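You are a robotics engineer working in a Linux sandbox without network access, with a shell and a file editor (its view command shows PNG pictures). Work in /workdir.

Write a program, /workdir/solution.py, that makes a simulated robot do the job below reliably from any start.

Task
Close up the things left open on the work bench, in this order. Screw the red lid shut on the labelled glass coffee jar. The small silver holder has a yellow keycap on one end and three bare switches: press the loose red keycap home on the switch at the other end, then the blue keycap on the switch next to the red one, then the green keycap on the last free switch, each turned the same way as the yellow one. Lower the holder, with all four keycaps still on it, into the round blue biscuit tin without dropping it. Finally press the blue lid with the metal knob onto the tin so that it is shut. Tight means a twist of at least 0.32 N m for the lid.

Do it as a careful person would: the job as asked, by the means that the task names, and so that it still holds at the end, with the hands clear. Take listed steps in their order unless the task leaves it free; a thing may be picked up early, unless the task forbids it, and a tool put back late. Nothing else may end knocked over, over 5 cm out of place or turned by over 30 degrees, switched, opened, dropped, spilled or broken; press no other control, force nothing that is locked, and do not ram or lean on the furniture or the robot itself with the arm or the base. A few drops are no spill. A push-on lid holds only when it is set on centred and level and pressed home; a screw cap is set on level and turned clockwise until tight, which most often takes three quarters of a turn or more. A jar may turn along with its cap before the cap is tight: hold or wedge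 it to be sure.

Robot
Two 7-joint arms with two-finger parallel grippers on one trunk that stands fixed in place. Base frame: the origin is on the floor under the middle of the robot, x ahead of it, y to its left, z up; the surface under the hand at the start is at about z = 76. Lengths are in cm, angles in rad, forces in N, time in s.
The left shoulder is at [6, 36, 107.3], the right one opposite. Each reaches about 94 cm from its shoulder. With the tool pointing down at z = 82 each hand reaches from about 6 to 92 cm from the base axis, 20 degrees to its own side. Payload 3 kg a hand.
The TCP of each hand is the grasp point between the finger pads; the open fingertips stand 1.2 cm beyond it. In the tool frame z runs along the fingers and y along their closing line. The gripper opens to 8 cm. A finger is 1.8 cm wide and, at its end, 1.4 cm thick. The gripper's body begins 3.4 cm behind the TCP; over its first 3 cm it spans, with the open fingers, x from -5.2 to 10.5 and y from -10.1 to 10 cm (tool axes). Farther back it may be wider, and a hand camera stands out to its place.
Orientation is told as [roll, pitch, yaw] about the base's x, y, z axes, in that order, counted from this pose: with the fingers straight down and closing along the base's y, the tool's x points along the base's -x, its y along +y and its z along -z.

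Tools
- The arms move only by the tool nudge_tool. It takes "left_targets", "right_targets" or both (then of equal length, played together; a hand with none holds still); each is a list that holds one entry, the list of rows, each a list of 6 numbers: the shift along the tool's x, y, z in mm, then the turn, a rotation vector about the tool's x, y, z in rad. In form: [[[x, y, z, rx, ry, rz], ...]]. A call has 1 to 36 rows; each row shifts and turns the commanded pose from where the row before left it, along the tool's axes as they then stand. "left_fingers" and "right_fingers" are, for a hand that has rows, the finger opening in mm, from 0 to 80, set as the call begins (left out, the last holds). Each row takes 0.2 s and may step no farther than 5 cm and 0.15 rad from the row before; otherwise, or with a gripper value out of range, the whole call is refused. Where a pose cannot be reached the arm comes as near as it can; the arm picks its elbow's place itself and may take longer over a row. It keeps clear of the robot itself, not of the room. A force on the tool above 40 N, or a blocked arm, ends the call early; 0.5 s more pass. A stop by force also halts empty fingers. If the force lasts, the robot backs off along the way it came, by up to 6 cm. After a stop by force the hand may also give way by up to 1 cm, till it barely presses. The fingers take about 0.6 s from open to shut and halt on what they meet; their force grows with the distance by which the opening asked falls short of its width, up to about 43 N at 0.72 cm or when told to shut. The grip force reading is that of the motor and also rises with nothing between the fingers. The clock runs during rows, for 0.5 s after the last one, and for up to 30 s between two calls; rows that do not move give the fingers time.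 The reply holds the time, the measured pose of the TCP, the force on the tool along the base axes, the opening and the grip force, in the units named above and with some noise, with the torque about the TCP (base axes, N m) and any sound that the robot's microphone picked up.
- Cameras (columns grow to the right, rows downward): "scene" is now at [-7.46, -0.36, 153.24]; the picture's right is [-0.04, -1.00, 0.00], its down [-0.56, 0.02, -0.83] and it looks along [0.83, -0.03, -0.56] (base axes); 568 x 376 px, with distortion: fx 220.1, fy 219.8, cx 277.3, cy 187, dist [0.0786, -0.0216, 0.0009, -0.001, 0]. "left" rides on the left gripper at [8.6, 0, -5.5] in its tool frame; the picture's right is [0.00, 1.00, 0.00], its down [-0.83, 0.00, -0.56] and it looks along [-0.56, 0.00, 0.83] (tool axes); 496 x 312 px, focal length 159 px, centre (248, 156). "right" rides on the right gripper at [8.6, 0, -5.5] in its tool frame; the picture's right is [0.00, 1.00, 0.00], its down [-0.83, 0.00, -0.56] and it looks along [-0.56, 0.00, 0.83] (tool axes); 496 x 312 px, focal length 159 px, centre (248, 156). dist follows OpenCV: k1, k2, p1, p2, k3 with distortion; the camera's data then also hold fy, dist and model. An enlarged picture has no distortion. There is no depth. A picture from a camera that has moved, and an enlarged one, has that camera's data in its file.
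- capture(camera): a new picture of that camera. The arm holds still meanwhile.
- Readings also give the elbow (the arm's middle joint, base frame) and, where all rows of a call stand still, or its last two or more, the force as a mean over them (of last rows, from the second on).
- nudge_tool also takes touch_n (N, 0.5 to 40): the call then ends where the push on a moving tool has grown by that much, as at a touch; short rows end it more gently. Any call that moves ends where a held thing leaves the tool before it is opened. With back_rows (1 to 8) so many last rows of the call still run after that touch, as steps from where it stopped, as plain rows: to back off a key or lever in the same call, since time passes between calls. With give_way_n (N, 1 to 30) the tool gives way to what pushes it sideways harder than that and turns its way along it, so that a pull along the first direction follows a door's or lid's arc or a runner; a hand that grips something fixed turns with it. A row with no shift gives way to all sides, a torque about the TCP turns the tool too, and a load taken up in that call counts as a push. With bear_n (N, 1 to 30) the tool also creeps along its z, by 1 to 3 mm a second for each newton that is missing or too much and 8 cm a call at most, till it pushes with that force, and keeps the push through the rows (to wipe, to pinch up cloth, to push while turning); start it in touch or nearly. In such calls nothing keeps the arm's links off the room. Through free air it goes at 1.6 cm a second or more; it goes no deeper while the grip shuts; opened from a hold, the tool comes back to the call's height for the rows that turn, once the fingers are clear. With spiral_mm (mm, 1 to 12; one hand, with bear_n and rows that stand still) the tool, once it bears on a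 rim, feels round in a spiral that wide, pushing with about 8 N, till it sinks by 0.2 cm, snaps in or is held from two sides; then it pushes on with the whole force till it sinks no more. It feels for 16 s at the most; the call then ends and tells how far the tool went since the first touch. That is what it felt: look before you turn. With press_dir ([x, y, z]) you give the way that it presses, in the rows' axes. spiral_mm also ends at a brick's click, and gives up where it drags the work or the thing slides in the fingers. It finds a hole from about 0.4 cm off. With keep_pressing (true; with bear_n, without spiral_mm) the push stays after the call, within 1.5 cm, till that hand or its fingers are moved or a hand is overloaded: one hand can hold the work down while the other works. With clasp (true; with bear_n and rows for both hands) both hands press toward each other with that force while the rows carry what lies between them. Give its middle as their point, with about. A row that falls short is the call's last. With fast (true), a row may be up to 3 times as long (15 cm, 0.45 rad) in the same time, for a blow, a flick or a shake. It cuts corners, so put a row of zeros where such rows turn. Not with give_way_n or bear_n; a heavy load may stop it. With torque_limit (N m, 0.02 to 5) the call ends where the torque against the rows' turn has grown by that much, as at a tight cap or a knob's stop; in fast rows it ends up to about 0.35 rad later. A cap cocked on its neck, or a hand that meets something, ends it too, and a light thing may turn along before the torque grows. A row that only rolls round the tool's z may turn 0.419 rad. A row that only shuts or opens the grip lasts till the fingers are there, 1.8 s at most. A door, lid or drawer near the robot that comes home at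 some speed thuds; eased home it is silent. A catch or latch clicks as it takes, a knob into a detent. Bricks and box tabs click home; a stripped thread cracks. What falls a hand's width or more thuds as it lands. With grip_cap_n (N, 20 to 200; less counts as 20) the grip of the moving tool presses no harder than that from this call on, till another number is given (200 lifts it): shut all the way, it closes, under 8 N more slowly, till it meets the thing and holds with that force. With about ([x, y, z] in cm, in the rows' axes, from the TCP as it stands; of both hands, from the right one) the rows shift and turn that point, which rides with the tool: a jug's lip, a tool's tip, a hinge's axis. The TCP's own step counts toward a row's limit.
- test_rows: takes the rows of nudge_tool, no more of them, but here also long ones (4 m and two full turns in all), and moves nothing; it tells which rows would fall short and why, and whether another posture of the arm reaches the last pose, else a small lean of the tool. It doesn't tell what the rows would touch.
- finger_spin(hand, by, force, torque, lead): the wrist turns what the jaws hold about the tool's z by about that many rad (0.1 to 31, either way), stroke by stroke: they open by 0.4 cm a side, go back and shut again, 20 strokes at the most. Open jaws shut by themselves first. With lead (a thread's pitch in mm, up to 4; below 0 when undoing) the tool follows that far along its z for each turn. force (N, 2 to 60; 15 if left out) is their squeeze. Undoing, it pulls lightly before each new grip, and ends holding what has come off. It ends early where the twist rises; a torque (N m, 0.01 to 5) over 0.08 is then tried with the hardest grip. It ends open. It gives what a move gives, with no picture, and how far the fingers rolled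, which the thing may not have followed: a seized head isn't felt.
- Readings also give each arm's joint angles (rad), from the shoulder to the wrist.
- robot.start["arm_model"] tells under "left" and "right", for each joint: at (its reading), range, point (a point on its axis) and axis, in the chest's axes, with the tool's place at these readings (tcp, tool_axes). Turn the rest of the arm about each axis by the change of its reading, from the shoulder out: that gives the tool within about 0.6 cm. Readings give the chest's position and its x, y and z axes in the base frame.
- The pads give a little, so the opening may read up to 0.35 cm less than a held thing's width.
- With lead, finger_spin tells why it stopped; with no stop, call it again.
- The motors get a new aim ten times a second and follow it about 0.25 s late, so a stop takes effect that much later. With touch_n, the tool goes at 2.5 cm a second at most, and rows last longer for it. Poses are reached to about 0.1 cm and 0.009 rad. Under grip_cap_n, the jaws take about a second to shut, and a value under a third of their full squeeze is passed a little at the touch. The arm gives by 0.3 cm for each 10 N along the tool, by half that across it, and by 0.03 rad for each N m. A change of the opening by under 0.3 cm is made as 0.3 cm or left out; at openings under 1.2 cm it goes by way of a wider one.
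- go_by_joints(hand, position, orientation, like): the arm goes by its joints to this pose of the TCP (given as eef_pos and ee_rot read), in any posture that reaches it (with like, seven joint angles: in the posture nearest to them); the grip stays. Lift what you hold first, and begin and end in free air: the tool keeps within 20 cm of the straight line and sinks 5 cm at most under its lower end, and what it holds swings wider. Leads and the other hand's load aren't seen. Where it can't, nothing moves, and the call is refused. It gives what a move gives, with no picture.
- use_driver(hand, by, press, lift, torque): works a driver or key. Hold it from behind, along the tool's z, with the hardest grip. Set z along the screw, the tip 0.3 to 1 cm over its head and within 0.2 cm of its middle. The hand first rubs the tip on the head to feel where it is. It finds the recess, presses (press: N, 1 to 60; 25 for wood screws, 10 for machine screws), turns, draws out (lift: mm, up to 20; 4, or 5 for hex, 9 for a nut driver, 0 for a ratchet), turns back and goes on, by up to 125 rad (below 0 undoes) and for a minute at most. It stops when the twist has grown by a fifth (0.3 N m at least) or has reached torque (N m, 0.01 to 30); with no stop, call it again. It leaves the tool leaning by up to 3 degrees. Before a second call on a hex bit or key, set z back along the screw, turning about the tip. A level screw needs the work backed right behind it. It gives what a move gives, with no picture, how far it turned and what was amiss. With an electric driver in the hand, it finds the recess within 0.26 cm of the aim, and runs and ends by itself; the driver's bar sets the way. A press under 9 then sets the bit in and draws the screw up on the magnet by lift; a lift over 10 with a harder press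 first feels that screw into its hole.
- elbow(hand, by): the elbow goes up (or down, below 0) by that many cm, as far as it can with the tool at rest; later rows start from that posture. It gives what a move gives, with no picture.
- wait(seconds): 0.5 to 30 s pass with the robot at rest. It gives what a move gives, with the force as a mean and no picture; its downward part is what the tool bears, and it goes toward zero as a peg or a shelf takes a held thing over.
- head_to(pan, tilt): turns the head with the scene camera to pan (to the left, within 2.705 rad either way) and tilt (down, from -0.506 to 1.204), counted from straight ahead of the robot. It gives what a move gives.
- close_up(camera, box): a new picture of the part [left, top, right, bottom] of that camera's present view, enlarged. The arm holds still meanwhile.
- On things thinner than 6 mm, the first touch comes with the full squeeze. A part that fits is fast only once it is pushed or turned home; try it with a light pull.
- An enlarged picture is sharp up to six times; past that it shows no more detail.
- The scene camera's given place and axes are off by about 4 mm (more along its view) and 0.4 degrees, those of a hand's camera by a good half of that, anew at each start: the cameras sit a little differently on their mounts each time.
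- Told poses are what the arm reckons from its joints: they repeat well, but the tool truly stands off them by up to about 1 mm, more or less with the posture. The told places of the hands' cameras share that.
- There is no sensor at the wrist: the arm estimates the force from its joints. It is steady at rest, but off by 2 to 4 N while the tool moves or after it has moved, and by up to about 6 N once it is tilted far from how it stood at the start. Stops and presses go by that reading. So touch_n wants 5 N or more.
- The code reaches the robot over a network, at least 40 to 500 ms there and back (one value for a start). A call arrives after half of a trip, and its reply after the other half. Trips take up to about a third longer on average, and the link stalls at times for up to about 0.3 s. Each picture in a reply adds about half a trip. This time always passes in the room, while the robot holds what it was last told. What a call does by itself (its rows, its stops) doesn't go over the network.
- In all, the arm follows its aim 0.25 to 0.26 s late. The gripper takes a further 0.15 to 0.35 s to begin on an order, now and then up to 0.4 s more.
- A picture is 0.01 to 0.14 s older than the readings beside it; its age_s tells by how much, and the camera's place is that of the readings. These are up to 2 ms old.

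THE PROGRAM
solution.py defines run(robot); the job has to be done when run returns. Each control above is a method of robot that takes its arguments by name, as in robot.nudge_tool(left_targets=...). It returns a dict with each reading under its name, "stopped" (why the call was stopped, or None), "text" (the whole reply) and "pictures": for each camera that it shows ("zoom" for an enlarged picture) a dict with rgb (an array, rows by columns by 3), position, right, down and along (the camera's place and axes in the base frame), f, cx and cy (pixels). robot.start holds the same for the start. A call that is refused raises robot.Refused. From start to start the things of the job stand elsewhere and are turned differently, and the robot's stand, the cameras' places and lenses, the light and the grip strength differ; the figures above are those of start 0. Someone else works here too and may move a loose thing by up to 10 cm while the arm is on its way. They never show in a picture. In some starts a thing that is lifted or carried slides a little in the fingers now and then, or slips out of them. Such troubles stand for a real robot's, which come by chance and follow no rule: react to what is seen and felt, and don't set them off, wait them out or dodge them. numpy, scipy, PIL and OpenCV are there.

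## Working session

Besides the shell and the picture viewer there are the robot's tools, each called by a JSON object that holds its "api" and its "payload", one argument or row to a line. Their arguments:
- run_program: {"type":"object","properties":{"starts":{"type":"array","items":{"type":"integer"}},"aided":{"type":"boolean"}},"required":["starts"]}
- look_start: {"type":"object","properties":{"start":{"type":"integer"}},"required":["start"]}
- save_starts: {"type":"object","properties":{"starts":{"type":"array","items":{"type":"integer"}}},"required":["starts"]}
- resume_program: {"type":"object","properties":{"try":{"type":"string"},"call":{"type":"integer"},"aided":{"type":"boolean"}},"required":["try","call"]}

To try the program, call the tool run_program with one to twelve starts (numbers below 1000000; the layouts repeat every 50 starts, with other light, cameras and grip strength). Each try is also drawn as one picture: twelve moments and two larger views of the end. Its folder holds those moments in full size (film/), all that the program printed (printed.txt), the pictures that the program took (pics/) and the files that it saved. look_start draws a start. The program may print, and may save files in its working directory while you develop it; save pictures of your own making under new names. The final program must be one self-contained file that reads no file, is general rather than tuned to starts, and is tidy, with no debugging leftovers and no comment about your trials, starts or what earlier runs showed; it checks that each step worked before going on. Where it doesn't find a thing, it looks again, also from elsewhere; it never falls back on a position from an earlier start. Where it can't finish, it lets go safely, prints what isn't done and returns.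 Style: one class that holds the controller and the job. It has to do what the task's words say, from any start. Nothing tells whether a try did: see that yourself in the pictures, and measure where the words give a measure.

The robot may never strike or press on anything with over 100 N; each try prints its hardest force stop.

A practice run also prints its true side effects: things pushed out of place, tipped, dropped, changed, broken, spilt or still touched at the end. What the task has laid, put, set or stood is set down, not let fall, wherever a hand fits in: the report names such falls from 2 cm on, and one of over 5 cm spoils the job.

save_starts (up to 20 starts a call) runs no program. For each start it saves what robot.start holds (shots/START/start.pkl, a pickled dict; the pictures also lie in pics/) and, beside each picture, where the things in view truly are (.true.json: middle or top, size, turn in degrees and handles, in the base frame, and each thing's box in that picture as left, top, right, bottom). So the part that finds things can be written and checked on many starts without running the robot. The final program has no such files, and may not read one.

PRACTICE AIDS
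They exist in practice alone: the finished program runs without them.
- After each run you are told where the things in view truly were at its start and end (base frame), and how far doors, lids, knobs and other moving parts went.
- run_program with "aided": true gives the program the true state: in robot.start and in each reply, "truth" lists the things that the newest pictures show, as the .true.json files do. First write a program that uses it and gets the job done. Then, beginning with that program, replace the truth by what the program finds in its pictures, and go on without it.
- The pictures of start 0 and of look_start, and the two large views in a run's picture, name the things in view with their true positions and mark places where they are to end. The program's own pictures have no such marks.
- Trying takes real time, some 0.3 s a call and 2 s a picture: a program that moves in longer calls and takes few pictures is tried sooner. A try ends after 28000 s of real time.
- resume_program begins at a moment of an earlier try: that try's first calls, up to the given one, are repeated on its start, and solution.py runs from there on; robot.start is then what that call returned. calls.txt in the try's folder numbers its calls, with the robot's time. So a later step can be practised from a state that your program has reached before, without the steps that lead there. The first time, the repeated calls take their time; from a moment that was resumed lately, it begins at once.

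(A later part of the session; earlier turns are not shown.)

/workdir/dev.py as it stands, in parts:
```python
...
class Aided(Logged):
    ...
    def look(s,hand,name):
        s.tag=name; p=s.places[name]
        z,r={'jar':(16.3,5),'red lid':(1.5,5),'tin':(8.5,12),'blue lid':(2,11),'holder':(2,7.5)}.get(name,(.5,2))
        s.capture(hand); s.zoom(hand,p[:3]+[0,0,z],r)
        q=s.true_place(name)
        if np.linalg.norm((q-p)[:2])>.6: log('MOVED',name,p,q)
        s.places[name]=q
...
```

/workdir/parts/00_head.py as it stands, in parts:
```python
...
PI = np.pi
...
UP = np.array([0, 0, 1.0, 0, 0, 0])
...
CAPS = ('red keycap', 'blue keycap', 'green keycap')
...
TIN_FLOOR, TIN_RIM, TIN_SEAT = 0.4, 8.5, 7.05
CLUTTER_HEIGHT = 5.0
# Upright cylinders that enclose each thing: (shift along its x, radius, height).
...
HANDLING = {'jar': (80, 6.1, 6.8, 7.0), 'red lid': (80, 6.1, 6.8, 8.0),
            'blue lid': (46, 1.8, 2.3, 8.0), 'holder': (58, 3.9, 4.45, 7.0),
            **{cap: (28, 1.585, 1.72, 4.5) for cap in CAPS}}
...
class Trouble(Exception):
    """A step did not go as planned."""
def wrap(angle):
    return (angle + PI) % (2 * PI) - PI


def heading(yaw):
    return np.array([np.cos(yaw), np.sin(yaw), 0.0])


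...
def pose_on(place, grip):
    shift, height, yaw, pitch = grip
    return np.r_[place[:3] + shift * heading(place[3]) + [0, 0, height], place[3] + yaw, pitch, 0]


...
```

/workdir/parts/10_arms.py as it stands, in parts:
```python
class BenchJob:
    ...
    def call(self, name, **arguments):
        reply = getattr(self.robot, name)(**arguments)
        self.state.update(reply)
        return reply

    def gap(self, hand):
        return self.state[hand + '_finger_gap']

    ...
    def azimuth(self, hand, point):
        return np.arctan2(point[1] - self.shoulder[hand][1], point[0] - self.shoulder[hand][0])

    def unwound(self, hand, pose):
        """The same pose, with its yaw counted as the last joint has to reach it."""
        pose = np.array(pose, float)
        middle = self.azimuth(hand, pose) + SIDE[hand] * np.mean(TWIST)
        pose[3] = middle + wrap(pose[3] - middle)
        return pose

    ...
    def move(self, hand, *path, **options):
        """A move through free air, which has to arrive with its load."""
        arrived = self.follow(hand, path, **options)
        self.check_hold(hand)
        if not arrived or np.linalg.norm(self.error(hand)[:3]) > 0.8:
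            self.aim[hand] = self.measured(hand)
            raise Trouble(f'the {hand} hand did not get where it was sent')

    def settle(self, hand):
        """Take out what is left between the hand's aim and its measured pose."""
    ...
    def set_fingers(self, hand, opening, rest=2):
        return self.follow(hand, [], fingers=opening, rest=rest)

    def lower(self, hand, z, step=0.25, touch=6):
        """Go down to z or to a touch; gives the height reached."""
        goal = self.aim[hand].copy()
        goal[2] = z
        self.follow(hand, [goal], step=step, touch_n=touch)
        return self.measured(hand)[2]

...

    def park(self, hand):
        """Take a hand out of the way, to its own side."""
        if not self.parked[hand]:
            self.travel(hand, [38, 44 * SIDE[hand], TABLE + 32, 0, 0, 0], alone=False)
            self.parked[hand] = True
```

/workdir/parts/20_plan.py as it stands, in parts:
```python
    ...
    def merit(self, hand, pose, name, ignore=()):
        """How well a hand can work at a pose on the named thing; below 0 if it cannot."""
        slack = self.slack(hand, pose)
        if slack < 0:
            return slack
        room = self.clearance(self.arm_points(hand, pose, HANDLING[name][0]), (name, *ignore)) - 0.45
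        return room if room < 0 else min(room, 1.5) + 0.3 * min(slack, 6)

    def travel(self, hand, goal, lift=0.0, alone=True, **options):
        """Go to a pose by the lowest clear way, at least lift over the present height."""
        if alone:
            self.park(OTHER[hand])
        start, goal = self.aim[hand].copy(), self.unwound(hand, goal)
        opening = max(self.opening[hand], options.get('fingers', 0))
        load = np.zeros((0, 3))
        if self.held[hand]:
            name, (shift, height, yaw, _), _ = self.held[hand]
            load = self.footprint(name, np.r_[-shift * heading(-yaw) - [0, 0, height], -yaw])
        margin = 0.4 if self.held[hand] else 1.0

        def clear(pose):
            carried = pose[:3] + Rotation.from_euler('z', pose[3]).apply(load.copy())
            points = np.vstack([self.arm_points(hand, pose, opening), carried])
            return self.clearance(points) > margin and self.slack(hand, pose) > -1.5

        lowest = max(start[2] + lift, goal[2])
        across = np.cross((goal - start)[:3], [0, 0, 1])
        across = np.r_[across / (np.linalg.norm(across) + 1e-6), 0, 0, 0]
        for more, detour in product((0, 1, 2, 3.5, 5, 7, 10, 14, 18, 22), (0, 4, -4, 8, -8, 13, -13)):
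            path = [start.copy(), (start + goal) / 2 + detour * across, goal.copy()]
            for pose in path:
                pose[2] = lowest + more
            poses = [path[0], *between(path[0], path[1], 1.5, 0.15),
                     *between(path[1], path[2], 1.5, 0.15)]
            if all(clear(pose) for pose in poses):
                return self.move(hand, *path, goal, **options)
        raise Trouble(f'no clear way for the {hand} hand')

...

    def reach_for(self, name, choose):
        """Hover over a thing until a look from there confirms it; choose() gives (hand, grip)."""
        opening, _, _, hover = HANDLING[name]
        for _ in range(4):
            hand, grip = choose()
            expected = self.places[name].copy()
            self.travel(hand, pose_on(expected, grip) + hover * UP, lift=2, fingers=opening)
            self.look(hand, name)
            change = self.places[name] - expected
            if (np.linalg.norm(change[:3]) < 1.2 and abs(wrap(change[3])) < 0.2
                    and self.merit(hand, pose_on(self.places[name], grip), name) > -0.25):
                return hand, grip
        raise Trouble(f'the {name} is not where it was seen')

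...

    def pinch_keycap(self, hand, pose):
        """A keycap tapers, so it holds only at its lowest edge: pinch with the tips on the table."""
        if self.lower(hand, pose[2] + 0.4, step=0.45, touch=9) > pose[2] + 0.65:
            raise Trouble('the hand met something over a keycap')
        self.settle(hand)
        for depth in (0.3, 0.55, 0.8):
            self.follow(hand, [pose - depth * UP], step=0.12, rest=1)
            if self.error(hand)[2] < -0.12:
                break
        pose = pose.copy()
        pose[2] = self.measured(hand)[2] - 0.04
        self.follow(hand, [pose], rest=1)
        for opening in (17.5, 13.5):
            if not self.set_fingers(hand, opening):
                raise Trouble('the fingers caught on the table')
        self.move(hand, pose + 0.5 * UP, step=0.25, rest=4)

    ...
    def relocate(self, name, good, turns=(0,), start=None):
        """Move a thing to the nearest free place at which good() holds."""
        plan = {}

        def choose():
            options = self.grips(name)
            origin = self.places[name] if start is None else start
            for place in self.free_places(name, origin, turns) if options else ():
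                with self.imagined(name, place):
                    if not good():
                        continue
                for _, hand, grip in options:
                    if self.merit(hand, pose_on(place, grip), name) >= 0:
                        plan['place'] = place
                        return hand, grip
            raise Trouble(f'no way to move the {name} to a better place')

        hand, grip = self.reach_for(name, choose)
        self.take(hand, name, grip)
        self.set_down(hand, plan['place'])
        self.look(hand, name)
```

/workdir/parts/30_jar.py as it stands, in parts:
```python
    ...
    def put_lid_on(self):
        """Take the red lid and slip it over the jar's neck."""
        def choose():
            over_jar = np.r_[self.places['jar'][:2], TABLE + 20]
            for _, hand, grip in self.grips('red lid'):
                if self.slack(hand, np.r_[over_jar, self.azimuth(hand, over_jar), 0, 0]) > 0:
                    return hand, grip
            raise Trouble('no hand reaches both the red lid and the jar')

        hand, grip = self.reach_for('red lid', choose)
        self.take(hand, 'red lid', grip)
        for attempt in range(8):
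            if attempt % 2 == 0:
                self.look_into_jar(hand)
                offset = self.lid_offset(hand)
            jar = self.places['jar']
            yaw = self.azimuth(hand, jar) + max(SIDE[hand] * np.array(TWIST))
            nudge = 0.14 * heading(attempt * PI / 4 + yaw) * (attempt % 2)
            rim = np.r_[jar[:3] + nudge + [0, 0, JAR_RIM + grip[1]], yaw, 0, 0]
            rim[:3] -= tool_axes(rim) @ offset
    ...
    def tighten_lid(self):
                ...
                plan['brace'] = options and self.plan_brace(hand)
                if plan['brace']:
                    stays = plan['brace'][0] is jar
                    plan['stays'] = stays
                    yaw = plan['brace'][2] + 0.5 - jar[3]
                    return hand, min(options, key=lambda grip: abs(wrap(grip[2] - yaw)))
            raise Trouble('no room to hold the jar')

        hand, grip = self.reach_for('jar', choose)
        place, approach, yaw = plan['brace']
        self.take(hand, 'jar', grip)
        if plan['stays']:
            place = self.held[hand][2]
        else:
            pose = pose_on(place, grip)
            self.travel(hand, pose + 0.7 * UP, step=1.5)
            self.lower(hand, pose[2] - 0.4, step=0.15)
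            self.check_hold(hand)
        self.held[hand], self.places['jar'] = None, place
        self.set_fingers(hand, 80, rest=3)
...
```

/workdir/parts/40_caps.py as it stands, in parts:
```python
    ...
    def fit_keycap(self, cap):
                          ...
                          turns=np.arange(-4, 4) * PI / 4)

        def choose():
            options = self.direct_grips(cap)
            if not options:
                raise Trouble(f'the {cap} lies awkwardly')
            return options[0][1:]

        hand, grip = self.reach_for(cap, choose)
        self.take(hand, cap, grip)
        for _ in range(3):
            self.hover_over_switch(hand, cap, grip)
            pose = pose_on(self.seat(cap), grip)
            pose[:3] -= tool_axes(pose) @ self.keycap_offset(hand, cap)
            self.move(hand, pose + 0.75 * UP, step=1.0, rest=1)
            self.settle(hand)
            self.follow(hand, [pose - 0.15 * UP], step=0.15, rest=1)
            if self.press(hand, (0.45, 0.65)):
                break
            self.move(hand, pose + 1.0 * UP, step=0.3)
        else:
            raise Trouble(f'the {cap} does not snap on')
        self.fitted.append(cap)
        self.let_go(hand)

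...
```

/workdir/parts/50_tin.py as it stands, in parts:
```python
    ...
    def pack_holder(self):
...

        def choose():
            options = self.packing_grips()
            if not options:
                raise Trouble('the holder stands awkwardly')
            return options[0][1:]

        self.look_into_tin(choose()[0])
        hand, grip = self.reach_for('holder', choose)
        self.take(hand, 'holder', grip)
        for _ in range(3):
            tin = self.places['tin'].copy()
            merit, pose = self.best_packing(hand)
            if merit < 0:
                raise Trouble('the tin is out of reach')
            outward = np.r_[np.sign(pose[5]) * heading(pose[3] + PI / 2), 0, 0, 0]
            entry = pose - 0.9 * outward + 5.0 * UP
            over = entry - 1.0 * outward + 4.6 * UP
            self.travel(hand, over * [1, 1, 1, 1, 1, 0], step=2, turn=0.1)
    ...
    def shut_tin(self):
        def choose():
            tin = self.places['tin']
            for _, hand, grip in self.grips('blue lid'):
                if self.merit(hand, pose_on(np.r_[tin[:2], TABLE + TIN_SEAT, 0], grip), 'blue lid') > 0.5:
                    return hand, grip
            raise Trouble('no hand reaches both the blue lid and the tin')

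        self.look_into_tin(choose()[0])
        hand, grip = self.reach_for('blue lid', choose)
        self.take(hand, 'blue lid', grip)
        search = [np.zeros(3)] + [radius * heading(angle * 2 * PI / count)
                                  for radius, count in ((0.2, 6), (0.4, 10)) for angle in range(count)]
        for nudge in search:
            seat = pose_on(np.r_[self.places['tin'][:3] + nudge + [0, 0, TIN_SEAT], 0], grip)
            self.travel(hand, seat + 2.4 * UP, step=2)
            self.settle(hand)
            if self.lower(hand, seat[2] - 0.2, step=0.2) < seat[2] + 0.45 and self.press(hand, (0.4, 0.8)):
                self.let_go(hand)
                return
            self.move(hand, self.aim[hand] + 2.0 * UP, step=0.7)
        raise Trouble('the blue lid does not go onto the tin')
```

```bash
cd /workdir && python - <<'E'
import re
def sub(f,a,b,n=1):
    s=open(f).read(); assert a in s,(f,a); open(f,'w').write(s.replace(a,b) if n==0 else s.replace(a,b,n))
sub('parts/00_head.py','CLUTTER_HEIGHT = 5.0','CLUTTER_HEIGHT = 4.0')
sub('parts/10_arms.py','''    def park(self, hand):''','''    def raise_elbow(self, hand):
        """Bring the elbow back up if it has drifted sideways."""
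        across = heading(self.azimuth(hand, self.aim[hand]) + PI / 2)
        if abs((self.state[hand + '_elbow'] - self.shoulder[hand]) @ across) > 9:
            self.call('elbow', hand=hand, by=25)

    def park(self, hand):''')
sub('parts/20_plan.py','''        start, goal = self.aim[hand].copy(), self.unwound(hand, goal)
''','''        self.raise_elbow(hand)
        start, goal = self.aim[hand].copy(), self.unwound(hand, goal)
''')
s=open('parts/20_plan.py').read()
a=s.index('    def reach_for('); b=s.index('    def pinch_keycap(')
s=s[:a]+'''    def fetch(self, name, choose):
        """Take a thing once a look from over it confirms its place; choose() gives (hand, grip)."""
        opening, _, _, hover = HANDLING[name]
        for _ in range(8):
            hand, grip = choose()
            expected = self.places[name].copy()
            self.travel(hand, pose_on(expected, grip) + hover * UP, fingers=opening)
            self.look(hand, name)
            change = self.places[name] - expected
            if (np.linalg.norm(change[:3]) < 1.2 and abs(wrap(change[3])) < 0.2
                    and self.merit(hand, pose_on(self.places[name], grip), name) > -0.25):
                if self.take(hand, name, grip):
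                    return hand, grip
                self.look(hand, name)
        raise Trouble(f'the {name} cannot be taken')

    def take(self, hand, name, grip):
        """Go down on a thing from the hovering pose and grip it; back there if that fails."""
        opening, least, most, _ = HANDLING[name]
        pose = pose_on(self.places[name], grip)
        over = pose.copy()
        over[2] = self.aim[hand][2]
        self.move(hand, over)
        short = 0.4 if name in CAPS else 0.0
        if self.lower(hand, pose[2] + short, step=0.45, touch=9) < pose[2] + short + 0.3:
            self.settle(hand)
            if name in CAPS:
                self.pinch_keycap(hand, pose)
            else:
                self.set_fingers(hand, 0, rest=5)
            if least < self.gap(hand) < most:
                self.held[hand] = (name, grip, self.places.pop(name))
                return True
            self.set_fingers(hand, opening, rest=3)
        self.move(hand, over, step=1.2)
        return False

'''+s[b:]
s=s.replace('''        if self.lower(hand, pose[2] + 0.4, step=0.45, touch=9) > pose[2] + 0.65:
            raise Trouble('the hand met something over a keycap')
        self.settle(hand)
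''','')
s=s.replace('''        hand, grip = self.reach_for(name, choose)
        self.take(hand, name, grip)
''','''        hand, grip = self.fetch(name, choose)
''')
open('parts/20_plan.py','w').write(s)
sub('parts/30_jar.py','''        hand, grip = self.reach_for('red lid', choose)
        self.take(hand, 'red lid', grip)
''','''        hand, grip = self.fetch('red lid', choose)
''')
sub('parts/30_jar.py','''        hand, grip = self.reach_for('jar', choose)
        place, approach, yaw = plan['brace']
        self.take(hand, 'jar', grip)
''','''        hand, grip = self.fetch('jar', choose)
        place, approach, yaw = plan['brace']
''')
sub('parts/40_caps.py','''        hand, grip = self.reach_for(cap, choose)
        self.take(hand, cap, grip)
''','''        hand, grip = self.fetch(cap, choose)
''')
sub('parts/40_caps.py','(0.45, 0.65)','(0.5, 0.85, 1.2)')
sub('parts/50_tin.py','''        hand, grip = self.reach_for('holder', choose)
        self.take(hand, 'holder', grip)
''','''        hand, grip = self.fetch('holder', choose)
''')
sub('parts/50_tin.py','''        hand, grip = self.reach_for('blue lid', choose)
        self.take(hand, 'blue lid', grip)
''','''        hand, grip = self.fetch('blue lid', choose)
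''')
sub('parts/20_plan.py','def travel(self, hand, goal, lift=0.0, alone=True, **options):\n        """Go to a pose by the lowest clear way, at least lift over the present height."""','def travel(self, hand, goal, alone=True, **options):\n        """Go to a pose by the lowest clear way."""')
sub('parts/20_plan.py','max(start[2] + lift, goal[2])','max(start[2], goal[2])')
E
sh build.sh; cat solution.py; python -c "import dev"
```

```text
import sys; sys.path.insert(0,'/workdir')
import dev
def run(robot): dev.Aided(robot).run()
```

{"api": "run_program", "payload": {
  "starts": [1,2,3,4],
  "aided": true
}}

```text
start 1: the program ran to its end; ended at 1001 s after 640 calls; force stops 5, the hardest at 40 N; side effects: keycap green tipped; picture: runs/025_start1/film.png
truly, at the start (base frame, cm): coffee jar middle [54.3, 52.3, 84.1], turned -140.0 degrees; keycap holder middle [68.3, 6.3, 77.0], turned -161.0 degrees; biscuit tin middle [70.0, -17.0, 80.2], turned -90.0 degrees; lid middle [49.0, 24.0, 77.3], turned -90.0 degrees; blue keycap middle [61.0, 20.0, 76.5], turned 0.0 degrees; lid middle [50.5, -6.0, 77.7], turned -90.0 degrees; red keycap middle [69.0, 20.0, 76.5], turned 0.0 degrees; cell tester middle [75.0, 34.0, 77.8], turned -90.0 degrees; yellow keycap middle [64.6, 5.0, 78.5], turned -161.0 degrees; green keycap middle [69.0, 0.0, 76.5], turned 0.0 degrees; charger switch middle [77.0, 46.6, 78.9], turned to 10.0 degrees (shut 10.0, open -10.0); spare direction pad middle [58.1, -47.1, 80.3], slid to -0.0 (shut 0.0, open 0.2); spare blue thumb stick middle [57.2, -49.0, 81.1], turned to 0.0 degrees (shut 0.0, open 22.0)
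truly, at the end (base frame, cm): coffee jar middle [54.3, 52.3, 84.1], turned -172.0 degrees; keycap holder middle [68.3, 6.1, 77.0], turned -162.0 degrees; biscuit tin middle [70.0, -17.0, 80.2], turned -90.0 degrees; lid middle [54.3, 52.3, 91.3], turned 81.0 degrees; cross screwdriver middle [45.0, -55.0, 77.5], turned -90.0 degrees; spare orange thumb stick middle [57.2, -54.7, 81.1], turned to 0.0 degrees (shut 0.0, open 22.0); game controller middle [55.9, -52.0, 78.2], turned -90.0 degrees
truly, parts that move: charger switch turns from 10 (shut) to -10 (open) degrees: 10 at the start, 10 to 10 on the way, 10 at the end; spare direction pad slides from 0 (shut) to 2 (open) mm: -0 at the start, -0 to -0 on the way, -0 at the end; spare blue thumb stick turns from 0 (shut) to 22 (open) degrees: 0 at the start, 0 to 0 on the way, 0 at the end; spare orange thumb stick turns from 0 (shut) to 22 (open) degrees: 0 at the start, 0 to 0 on the way, 0 at the end; kitchen scale tare button slides from 0 (shut) to 2 (open) mm: -0 at the start, -0 to -0 on the way, -0 at the end; test button slides from 0 (shut) to 2 (open) mm: -0 at the start, -0 to -0 on the way, -0 at the end; spare back bumper slides from 0 (shut) to 1 (open) mm: -0 at the start, -0 to -0 on the way, -0 at the end; spare next bumper slides from 0 (shut) to 1 (open) mm: -0 at the start, -0 to -0 on the way, -0 at the end
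done: finding the things
done: screwing the jar shut
done: fitting the red keycap
done: fitting the blue keycap
trouble: the green keycap slipped
trouble: the green keycap does not snap on
trouble: the green keycap does not snap on
trouble: the fingers caught on the table
trouble: the green keycap does not snap on
trouble: the fingers caught on the table
trouble: the green keycap does not snap on
trouble: the fingers caught on the table
trouble: the green keycap does not snap on
trouble: the fingers caught on the table
trouble: the green keycap does not snap on
trouble: the fingers caught on the table
not done: fitting the green keycap
not done: lowering the holder into the tin
not done: shutting the tin
not done: standing the jar back

start 2: the program ran to its end; ended at 333 s after 201 calls; force stops 1, the hardest at 40 N; side effects: none; picture: runs/025_start2/film.png
truly, at the start (base frame, cm): coffee jar middle [55.0, 48.7, 84.1], turned 70.0 degrees; keycap holder middle [67.5, 8.6, 77.0], turned -169.0 degrees; biscuit tin middle [70.0, -17.0, 80.2], turned -90.0 degrees; lid middle [49.0, 24.0, 77.3], turned -90.0 degrees; blue keycap middle [61.0, 20.0, 76.5], turned 0.0 degrees; red keycap middle [69.0, 20.0, 76.5], turned 0.0 degrees; test button middle [75.0, 36.2, 78.1], slid to -0.0 (shut 0.0, open 0.2); lid middle [50.5, -6.0, 77.7], turned -90.0 degrees; cell tester middle [75.0, 34.0, 77.8], turned -90.0 degrees; yellow keycap middle [63.7, 7.9, 78.5], turned -169.0 degrees; notebook middle [98.8, -19.1, 127.6], turned -93.0 degrees; charger switch middle [77.0, 46.6, 78.9], turned to 10.0 degrees (shut 10.0, open -10.0); spare direction pad middle [58.1, -47.1, 80.3], slid to -0.0 (shut 0.0, open 0.2); green keycap middle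 [69.0, 0.0, 76.5], turned 0.0 degrees; spare blue thumb stick middle [57.2, -48.9, 81.1], turned to 0.0 degrees (shut 0.0, open 22.0)
truly, at the end (base frame, cm): coffee jar middle [55.0, 48.8, 84.1], turned 37.0 degrees; keycap holder middle [67.5, 8.6, 77.0], turned -170.0 degrees; biscuit tin middle [70.0, -17.0, 80.2], turned -90.0 degrees; lid middle [55.0, 48.8, 91.3], turned 78.0 degrees; cross screwdriver middle [45.0, -55.0, 77.5], turned -90.0 degrees; game controller middle [55.9, -52.0, 78.2], turned -90.0 degrees
truly, parts that move: test button slides from 0 (shut) to 2 (open) mm: -0 at the start, -0 to -0 on the way, -0 at the end; charger switch turns from 10 (shut) to -10 (open) degrees: 10 at the start, 10 to 10 on the way, 10 at the end; spare direction pad slides from 0 (shut) to 2 (open) mm: -0 at the start, -0 to -0 on the way, -0 at the end; spare blue thumb stick turns from 0 (shut) to 22 (open) degrees: 0 at the start, 0 to 0 on the way, 0 at the end; spare orange thumb stick turns from 0 (shut) to 22 (open) degrees: 0 at the start, 0 to 0 on the way, 0 at the end; kitchen scale tare button slides from 0 (shut) to 2 (open) mm: -0 at the start, -0 to -0 on the way, -0 at the end; spare back bumper slides from 0 (shut) to 1 (open) mm: -0 at the start, -0 to -0 on the way, -0 at the end
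done: finding the things
done: screwing the jar shut
trouble: the red keycap slipped
trouble: the fingers caught on the table
done: fitting the red keycap
trouble: the blue keycap slipped
trouble: no way to move the blue keycap to a better place
trouble: no way to move the blue keycap to a better place
trouble: no way to move the blue keycap to a better place
trouble: no way to move the blue keycap to a better place
trouble: no way to move the blue keycap to a better place
trouble: no way to move the blue keycap to a better place
trouble: no way to move the blue keycap to a better place
trouble: no way to move the blue keycap to a better place
trouble: no way to move the blue keycap to a better place
trouble: no way to move the blue keycap to a better place
trouble: no way to move the blue keycap to a better place
not done: fitting the blue keycap
not done: fitting the green keycap
not done: lowering the holder into the tin
not done: shutting the tin
not done: standing the jar back

start 3: the program ran to its end; ended at 631 s after 418 calls; force stops 2, the hardest at 40 N; side effects: none; picture: runs/025_start3/film.png
truly, at the start (base frame, cm): coffee jar middle [58.9, 44.8, 84.1], turned 124.0 degrees; keycap holder middle [68.9, 6.1, 77.0], turned -127.0 degrees; biscuit tin middle [70.0, -22.0, 80.2], turned -90.0 degrees; lid middle [49.0, 19.0, 77.3], turned -90.0 degrees; blue keycap middle [61.0, 15.0, 76.5], turned 0.0 degrees; red keycap middle [69.0, 15.0, 76.5], turned 0.0 degrees; lid middle [50.5, -11.0, 77.7], turned -90.0 degrees; cell tester middle [75.0, 29.0, 77.8], turned -90.0 degrees; yellow keycap middle [66.5, 3.0, 78.5], turned -127.0 degrees; charger switch middle [77.0, 41.6, 78.9], turned to 10.0 degrees (shut 10.0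, open -10.0); green keycap middle [69.0, -5.0, 76.5], turned 0.0 degrees
truly, at the end (base frame, cm): coffee jar middle [59.1, 44.8, 84.1], turned 80.0 degrees; keycap holder middle [69.3, -18.0, 77.4], turned 1.0 degrees; biscuit tin middle [70.1, -22.4, 80.2], turned -90.0 degrees; lid middle [59.1, 44.8, 91.3], turned 63.0 degrees; cross screwdriver middle [45.0, -60.0, 77.5], turned -90.0 degrees; game controller middle [55.9, -57.0, 78.2], turned -90.0 degrees
truly, parts that move: charger switch turns from 10 (shut) to -10 (open) degrees: 10 at the start, 10 to 10 on the way, 10 at the end; spare blue thumb stick turns from 0 (shut) to 22 (open) degrees: 0 at the start, 0 to 0 on the way, 0 at the end; spare direction pad slides from 0 (shut) to 2 (open) mm: -0 at the start, -0 to -0 on the way, -0 at the end; spare orange thumb stick turns from 0 (shut) to 22 (open) degrees: 0 at the start, 0 to 0 on the way, 0 at the end; test button slides from 0 (shut) to 2 (open) mm: -0 at the start, -0 to -0 on the way, -0 at the end; tester bay spring slides from 0 (shut) to 3 (open) mm: -0 at the start, -0 to -0 on the way, -0 at the end; spare back bumper slides from 0 (shut) to 1 (open) mm: -0 at the start, -0 to -0 on the way, -0 at the end; spare next bumper slides from 0 (shut) to 1 (open) mm: -0 at the start, -0 to -0 on the way, -0 at the end
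done: finding the things
done: screwing the jar shut
done: fitting the red keycap
trouble: the fingers caught on the table
trouble: the fingers caught on the table
done: fitting the blue keycap
trouble: the green keycap slipped
trouble: the green keycap does not snap on
done: fitting the green keycap
done: lowering the holder into the tin
done: shutting the tin
done: standing the jar back

start 4: the program ran to its end; ended at 633 s after 316 calls; force stops 0; side effects: none; picture: runs/025_start4/film.png
truly, at the start (base frame, cm): coffee jar middle [53.6, 48.9, 84.1], turned 24.0 degrees; keycap holder middle [71.9, 6.4, 77.0], turned -166.0 degrees; biscuit tin middle [70.0, -17.0, 80.2], turned -90.0 degrees; blue keycap middle [61.0, 20.0, 76.5], turned 0.0 degrees; lid middle [49.0, 24.0, 77.3], turned -90.0 degrees; test button middle [75.0, 36.2, 78.1], slid to -0.0 (shut 0.0, open 0.2); red keycap middle [69.0, 20.0, 76.5], turned 0.0 degrees; cell tester middle [75.0, 34.0, 77.8], turned -90.0 degrees; charger switch middle [77.0, 46.6, 78.9], turned to 10.0 degrees (shut 10.0, open -10.0); microfibre cloth middle [95.9, 37.4, 127.0], its own corners [[82.4, 54.3, 122.8], [82.9, 22.1, 122.3], [111.2, 21.2, 127.4], [111.4, 53.5, 127.3]], 94% lying open; yellow keycap middle [68.1, 5.4, 78.5], turned -166.0 degrees; lid middle [50.5, -6.0, 77.7], turned -90.0 degrees; green keycap middle [69.0, 0.0, 76.5], turned 0.0 degrees; cell charger middle [82.0, 50.0, 78.1], turned -90.0 degrees; rechargeable cell middle [91.2, 33.9, 76.9], turned 7.0 degrees; rechargeable cell middle [91.6, 31.0, 76.9], turned 7.0 degrees
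truly, at the end (base frame, cm): coffee jar middle [53.6, 49.0, 84.1], turned -10.0 degrees; keycap holder middle [69.3, -13.1, 77.4], turned 0.0 degrees; biscuit tin middle [69.9, -17.2, 80.2], turned -90.0 degrees; lid middle [53.6, 49.0, 91.3], turned 78.0 degrees; cross screwdriver middle [45.0, -55.0, 77.5], turned -90.0 degrees; spare blue thumb stick middle [57.2, -48.9, 81.1], turned to 0.0 degrees (shut 0.0, open 22.0); spare orange thumb stick middle [57.2, -54.6, 81.1], turned to 0.0 degrees (shut 0.0, open 22.0); game controller middle [55.9, -52.0, 78.2], turned -90.0 degrees
truly, parts that move: test button slides from 0 (shut) to 2 (open) mm: -0 at the start, -0 to -0 on the way, -0 at the end; charger switch turns from 10 (shut) to -10 (open) degrees: 10 at the start, 10 to 10 on the way, 10 at the end; spare blue thumb stick turns from 0 (shut) to 22 (open) degrees: 0 at the start, 0 to 0 on the way, 0 at the end; spare direction pad slides from 0 (shut) to 2 (open) mm: -0 at the start, -0 to -0 on the way, -0 at the end; spare orange thumb stick turns from 0 (shut) to 22 (open) degrees: 0 at the start, 0 to 0 on the way, 0 at the end; spare back bumper slides from 0 (shut) to 1 (open) mm: -0 at the start, -0 to -0 on the way, -0 at the end; spare next bumper slides from 0 (shut) to 1 (open) mm: -0 at the start, -0 to -0 on the way, -0 at the end; kitchen scale tare button slides from 0 (shut) to 2 (open) mm: -0 at the start, -0 to -0 on the way, -0 at the end
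done: finding the things
trouble: it found no way there; nothing moved
done: screwing the jar shut
done: fitting the red keycap
done: fitting the blue keycap
done: fitting the green keycap
done: lowering the holder into the tin
done: shutting the tin
done: standing the jar back
```

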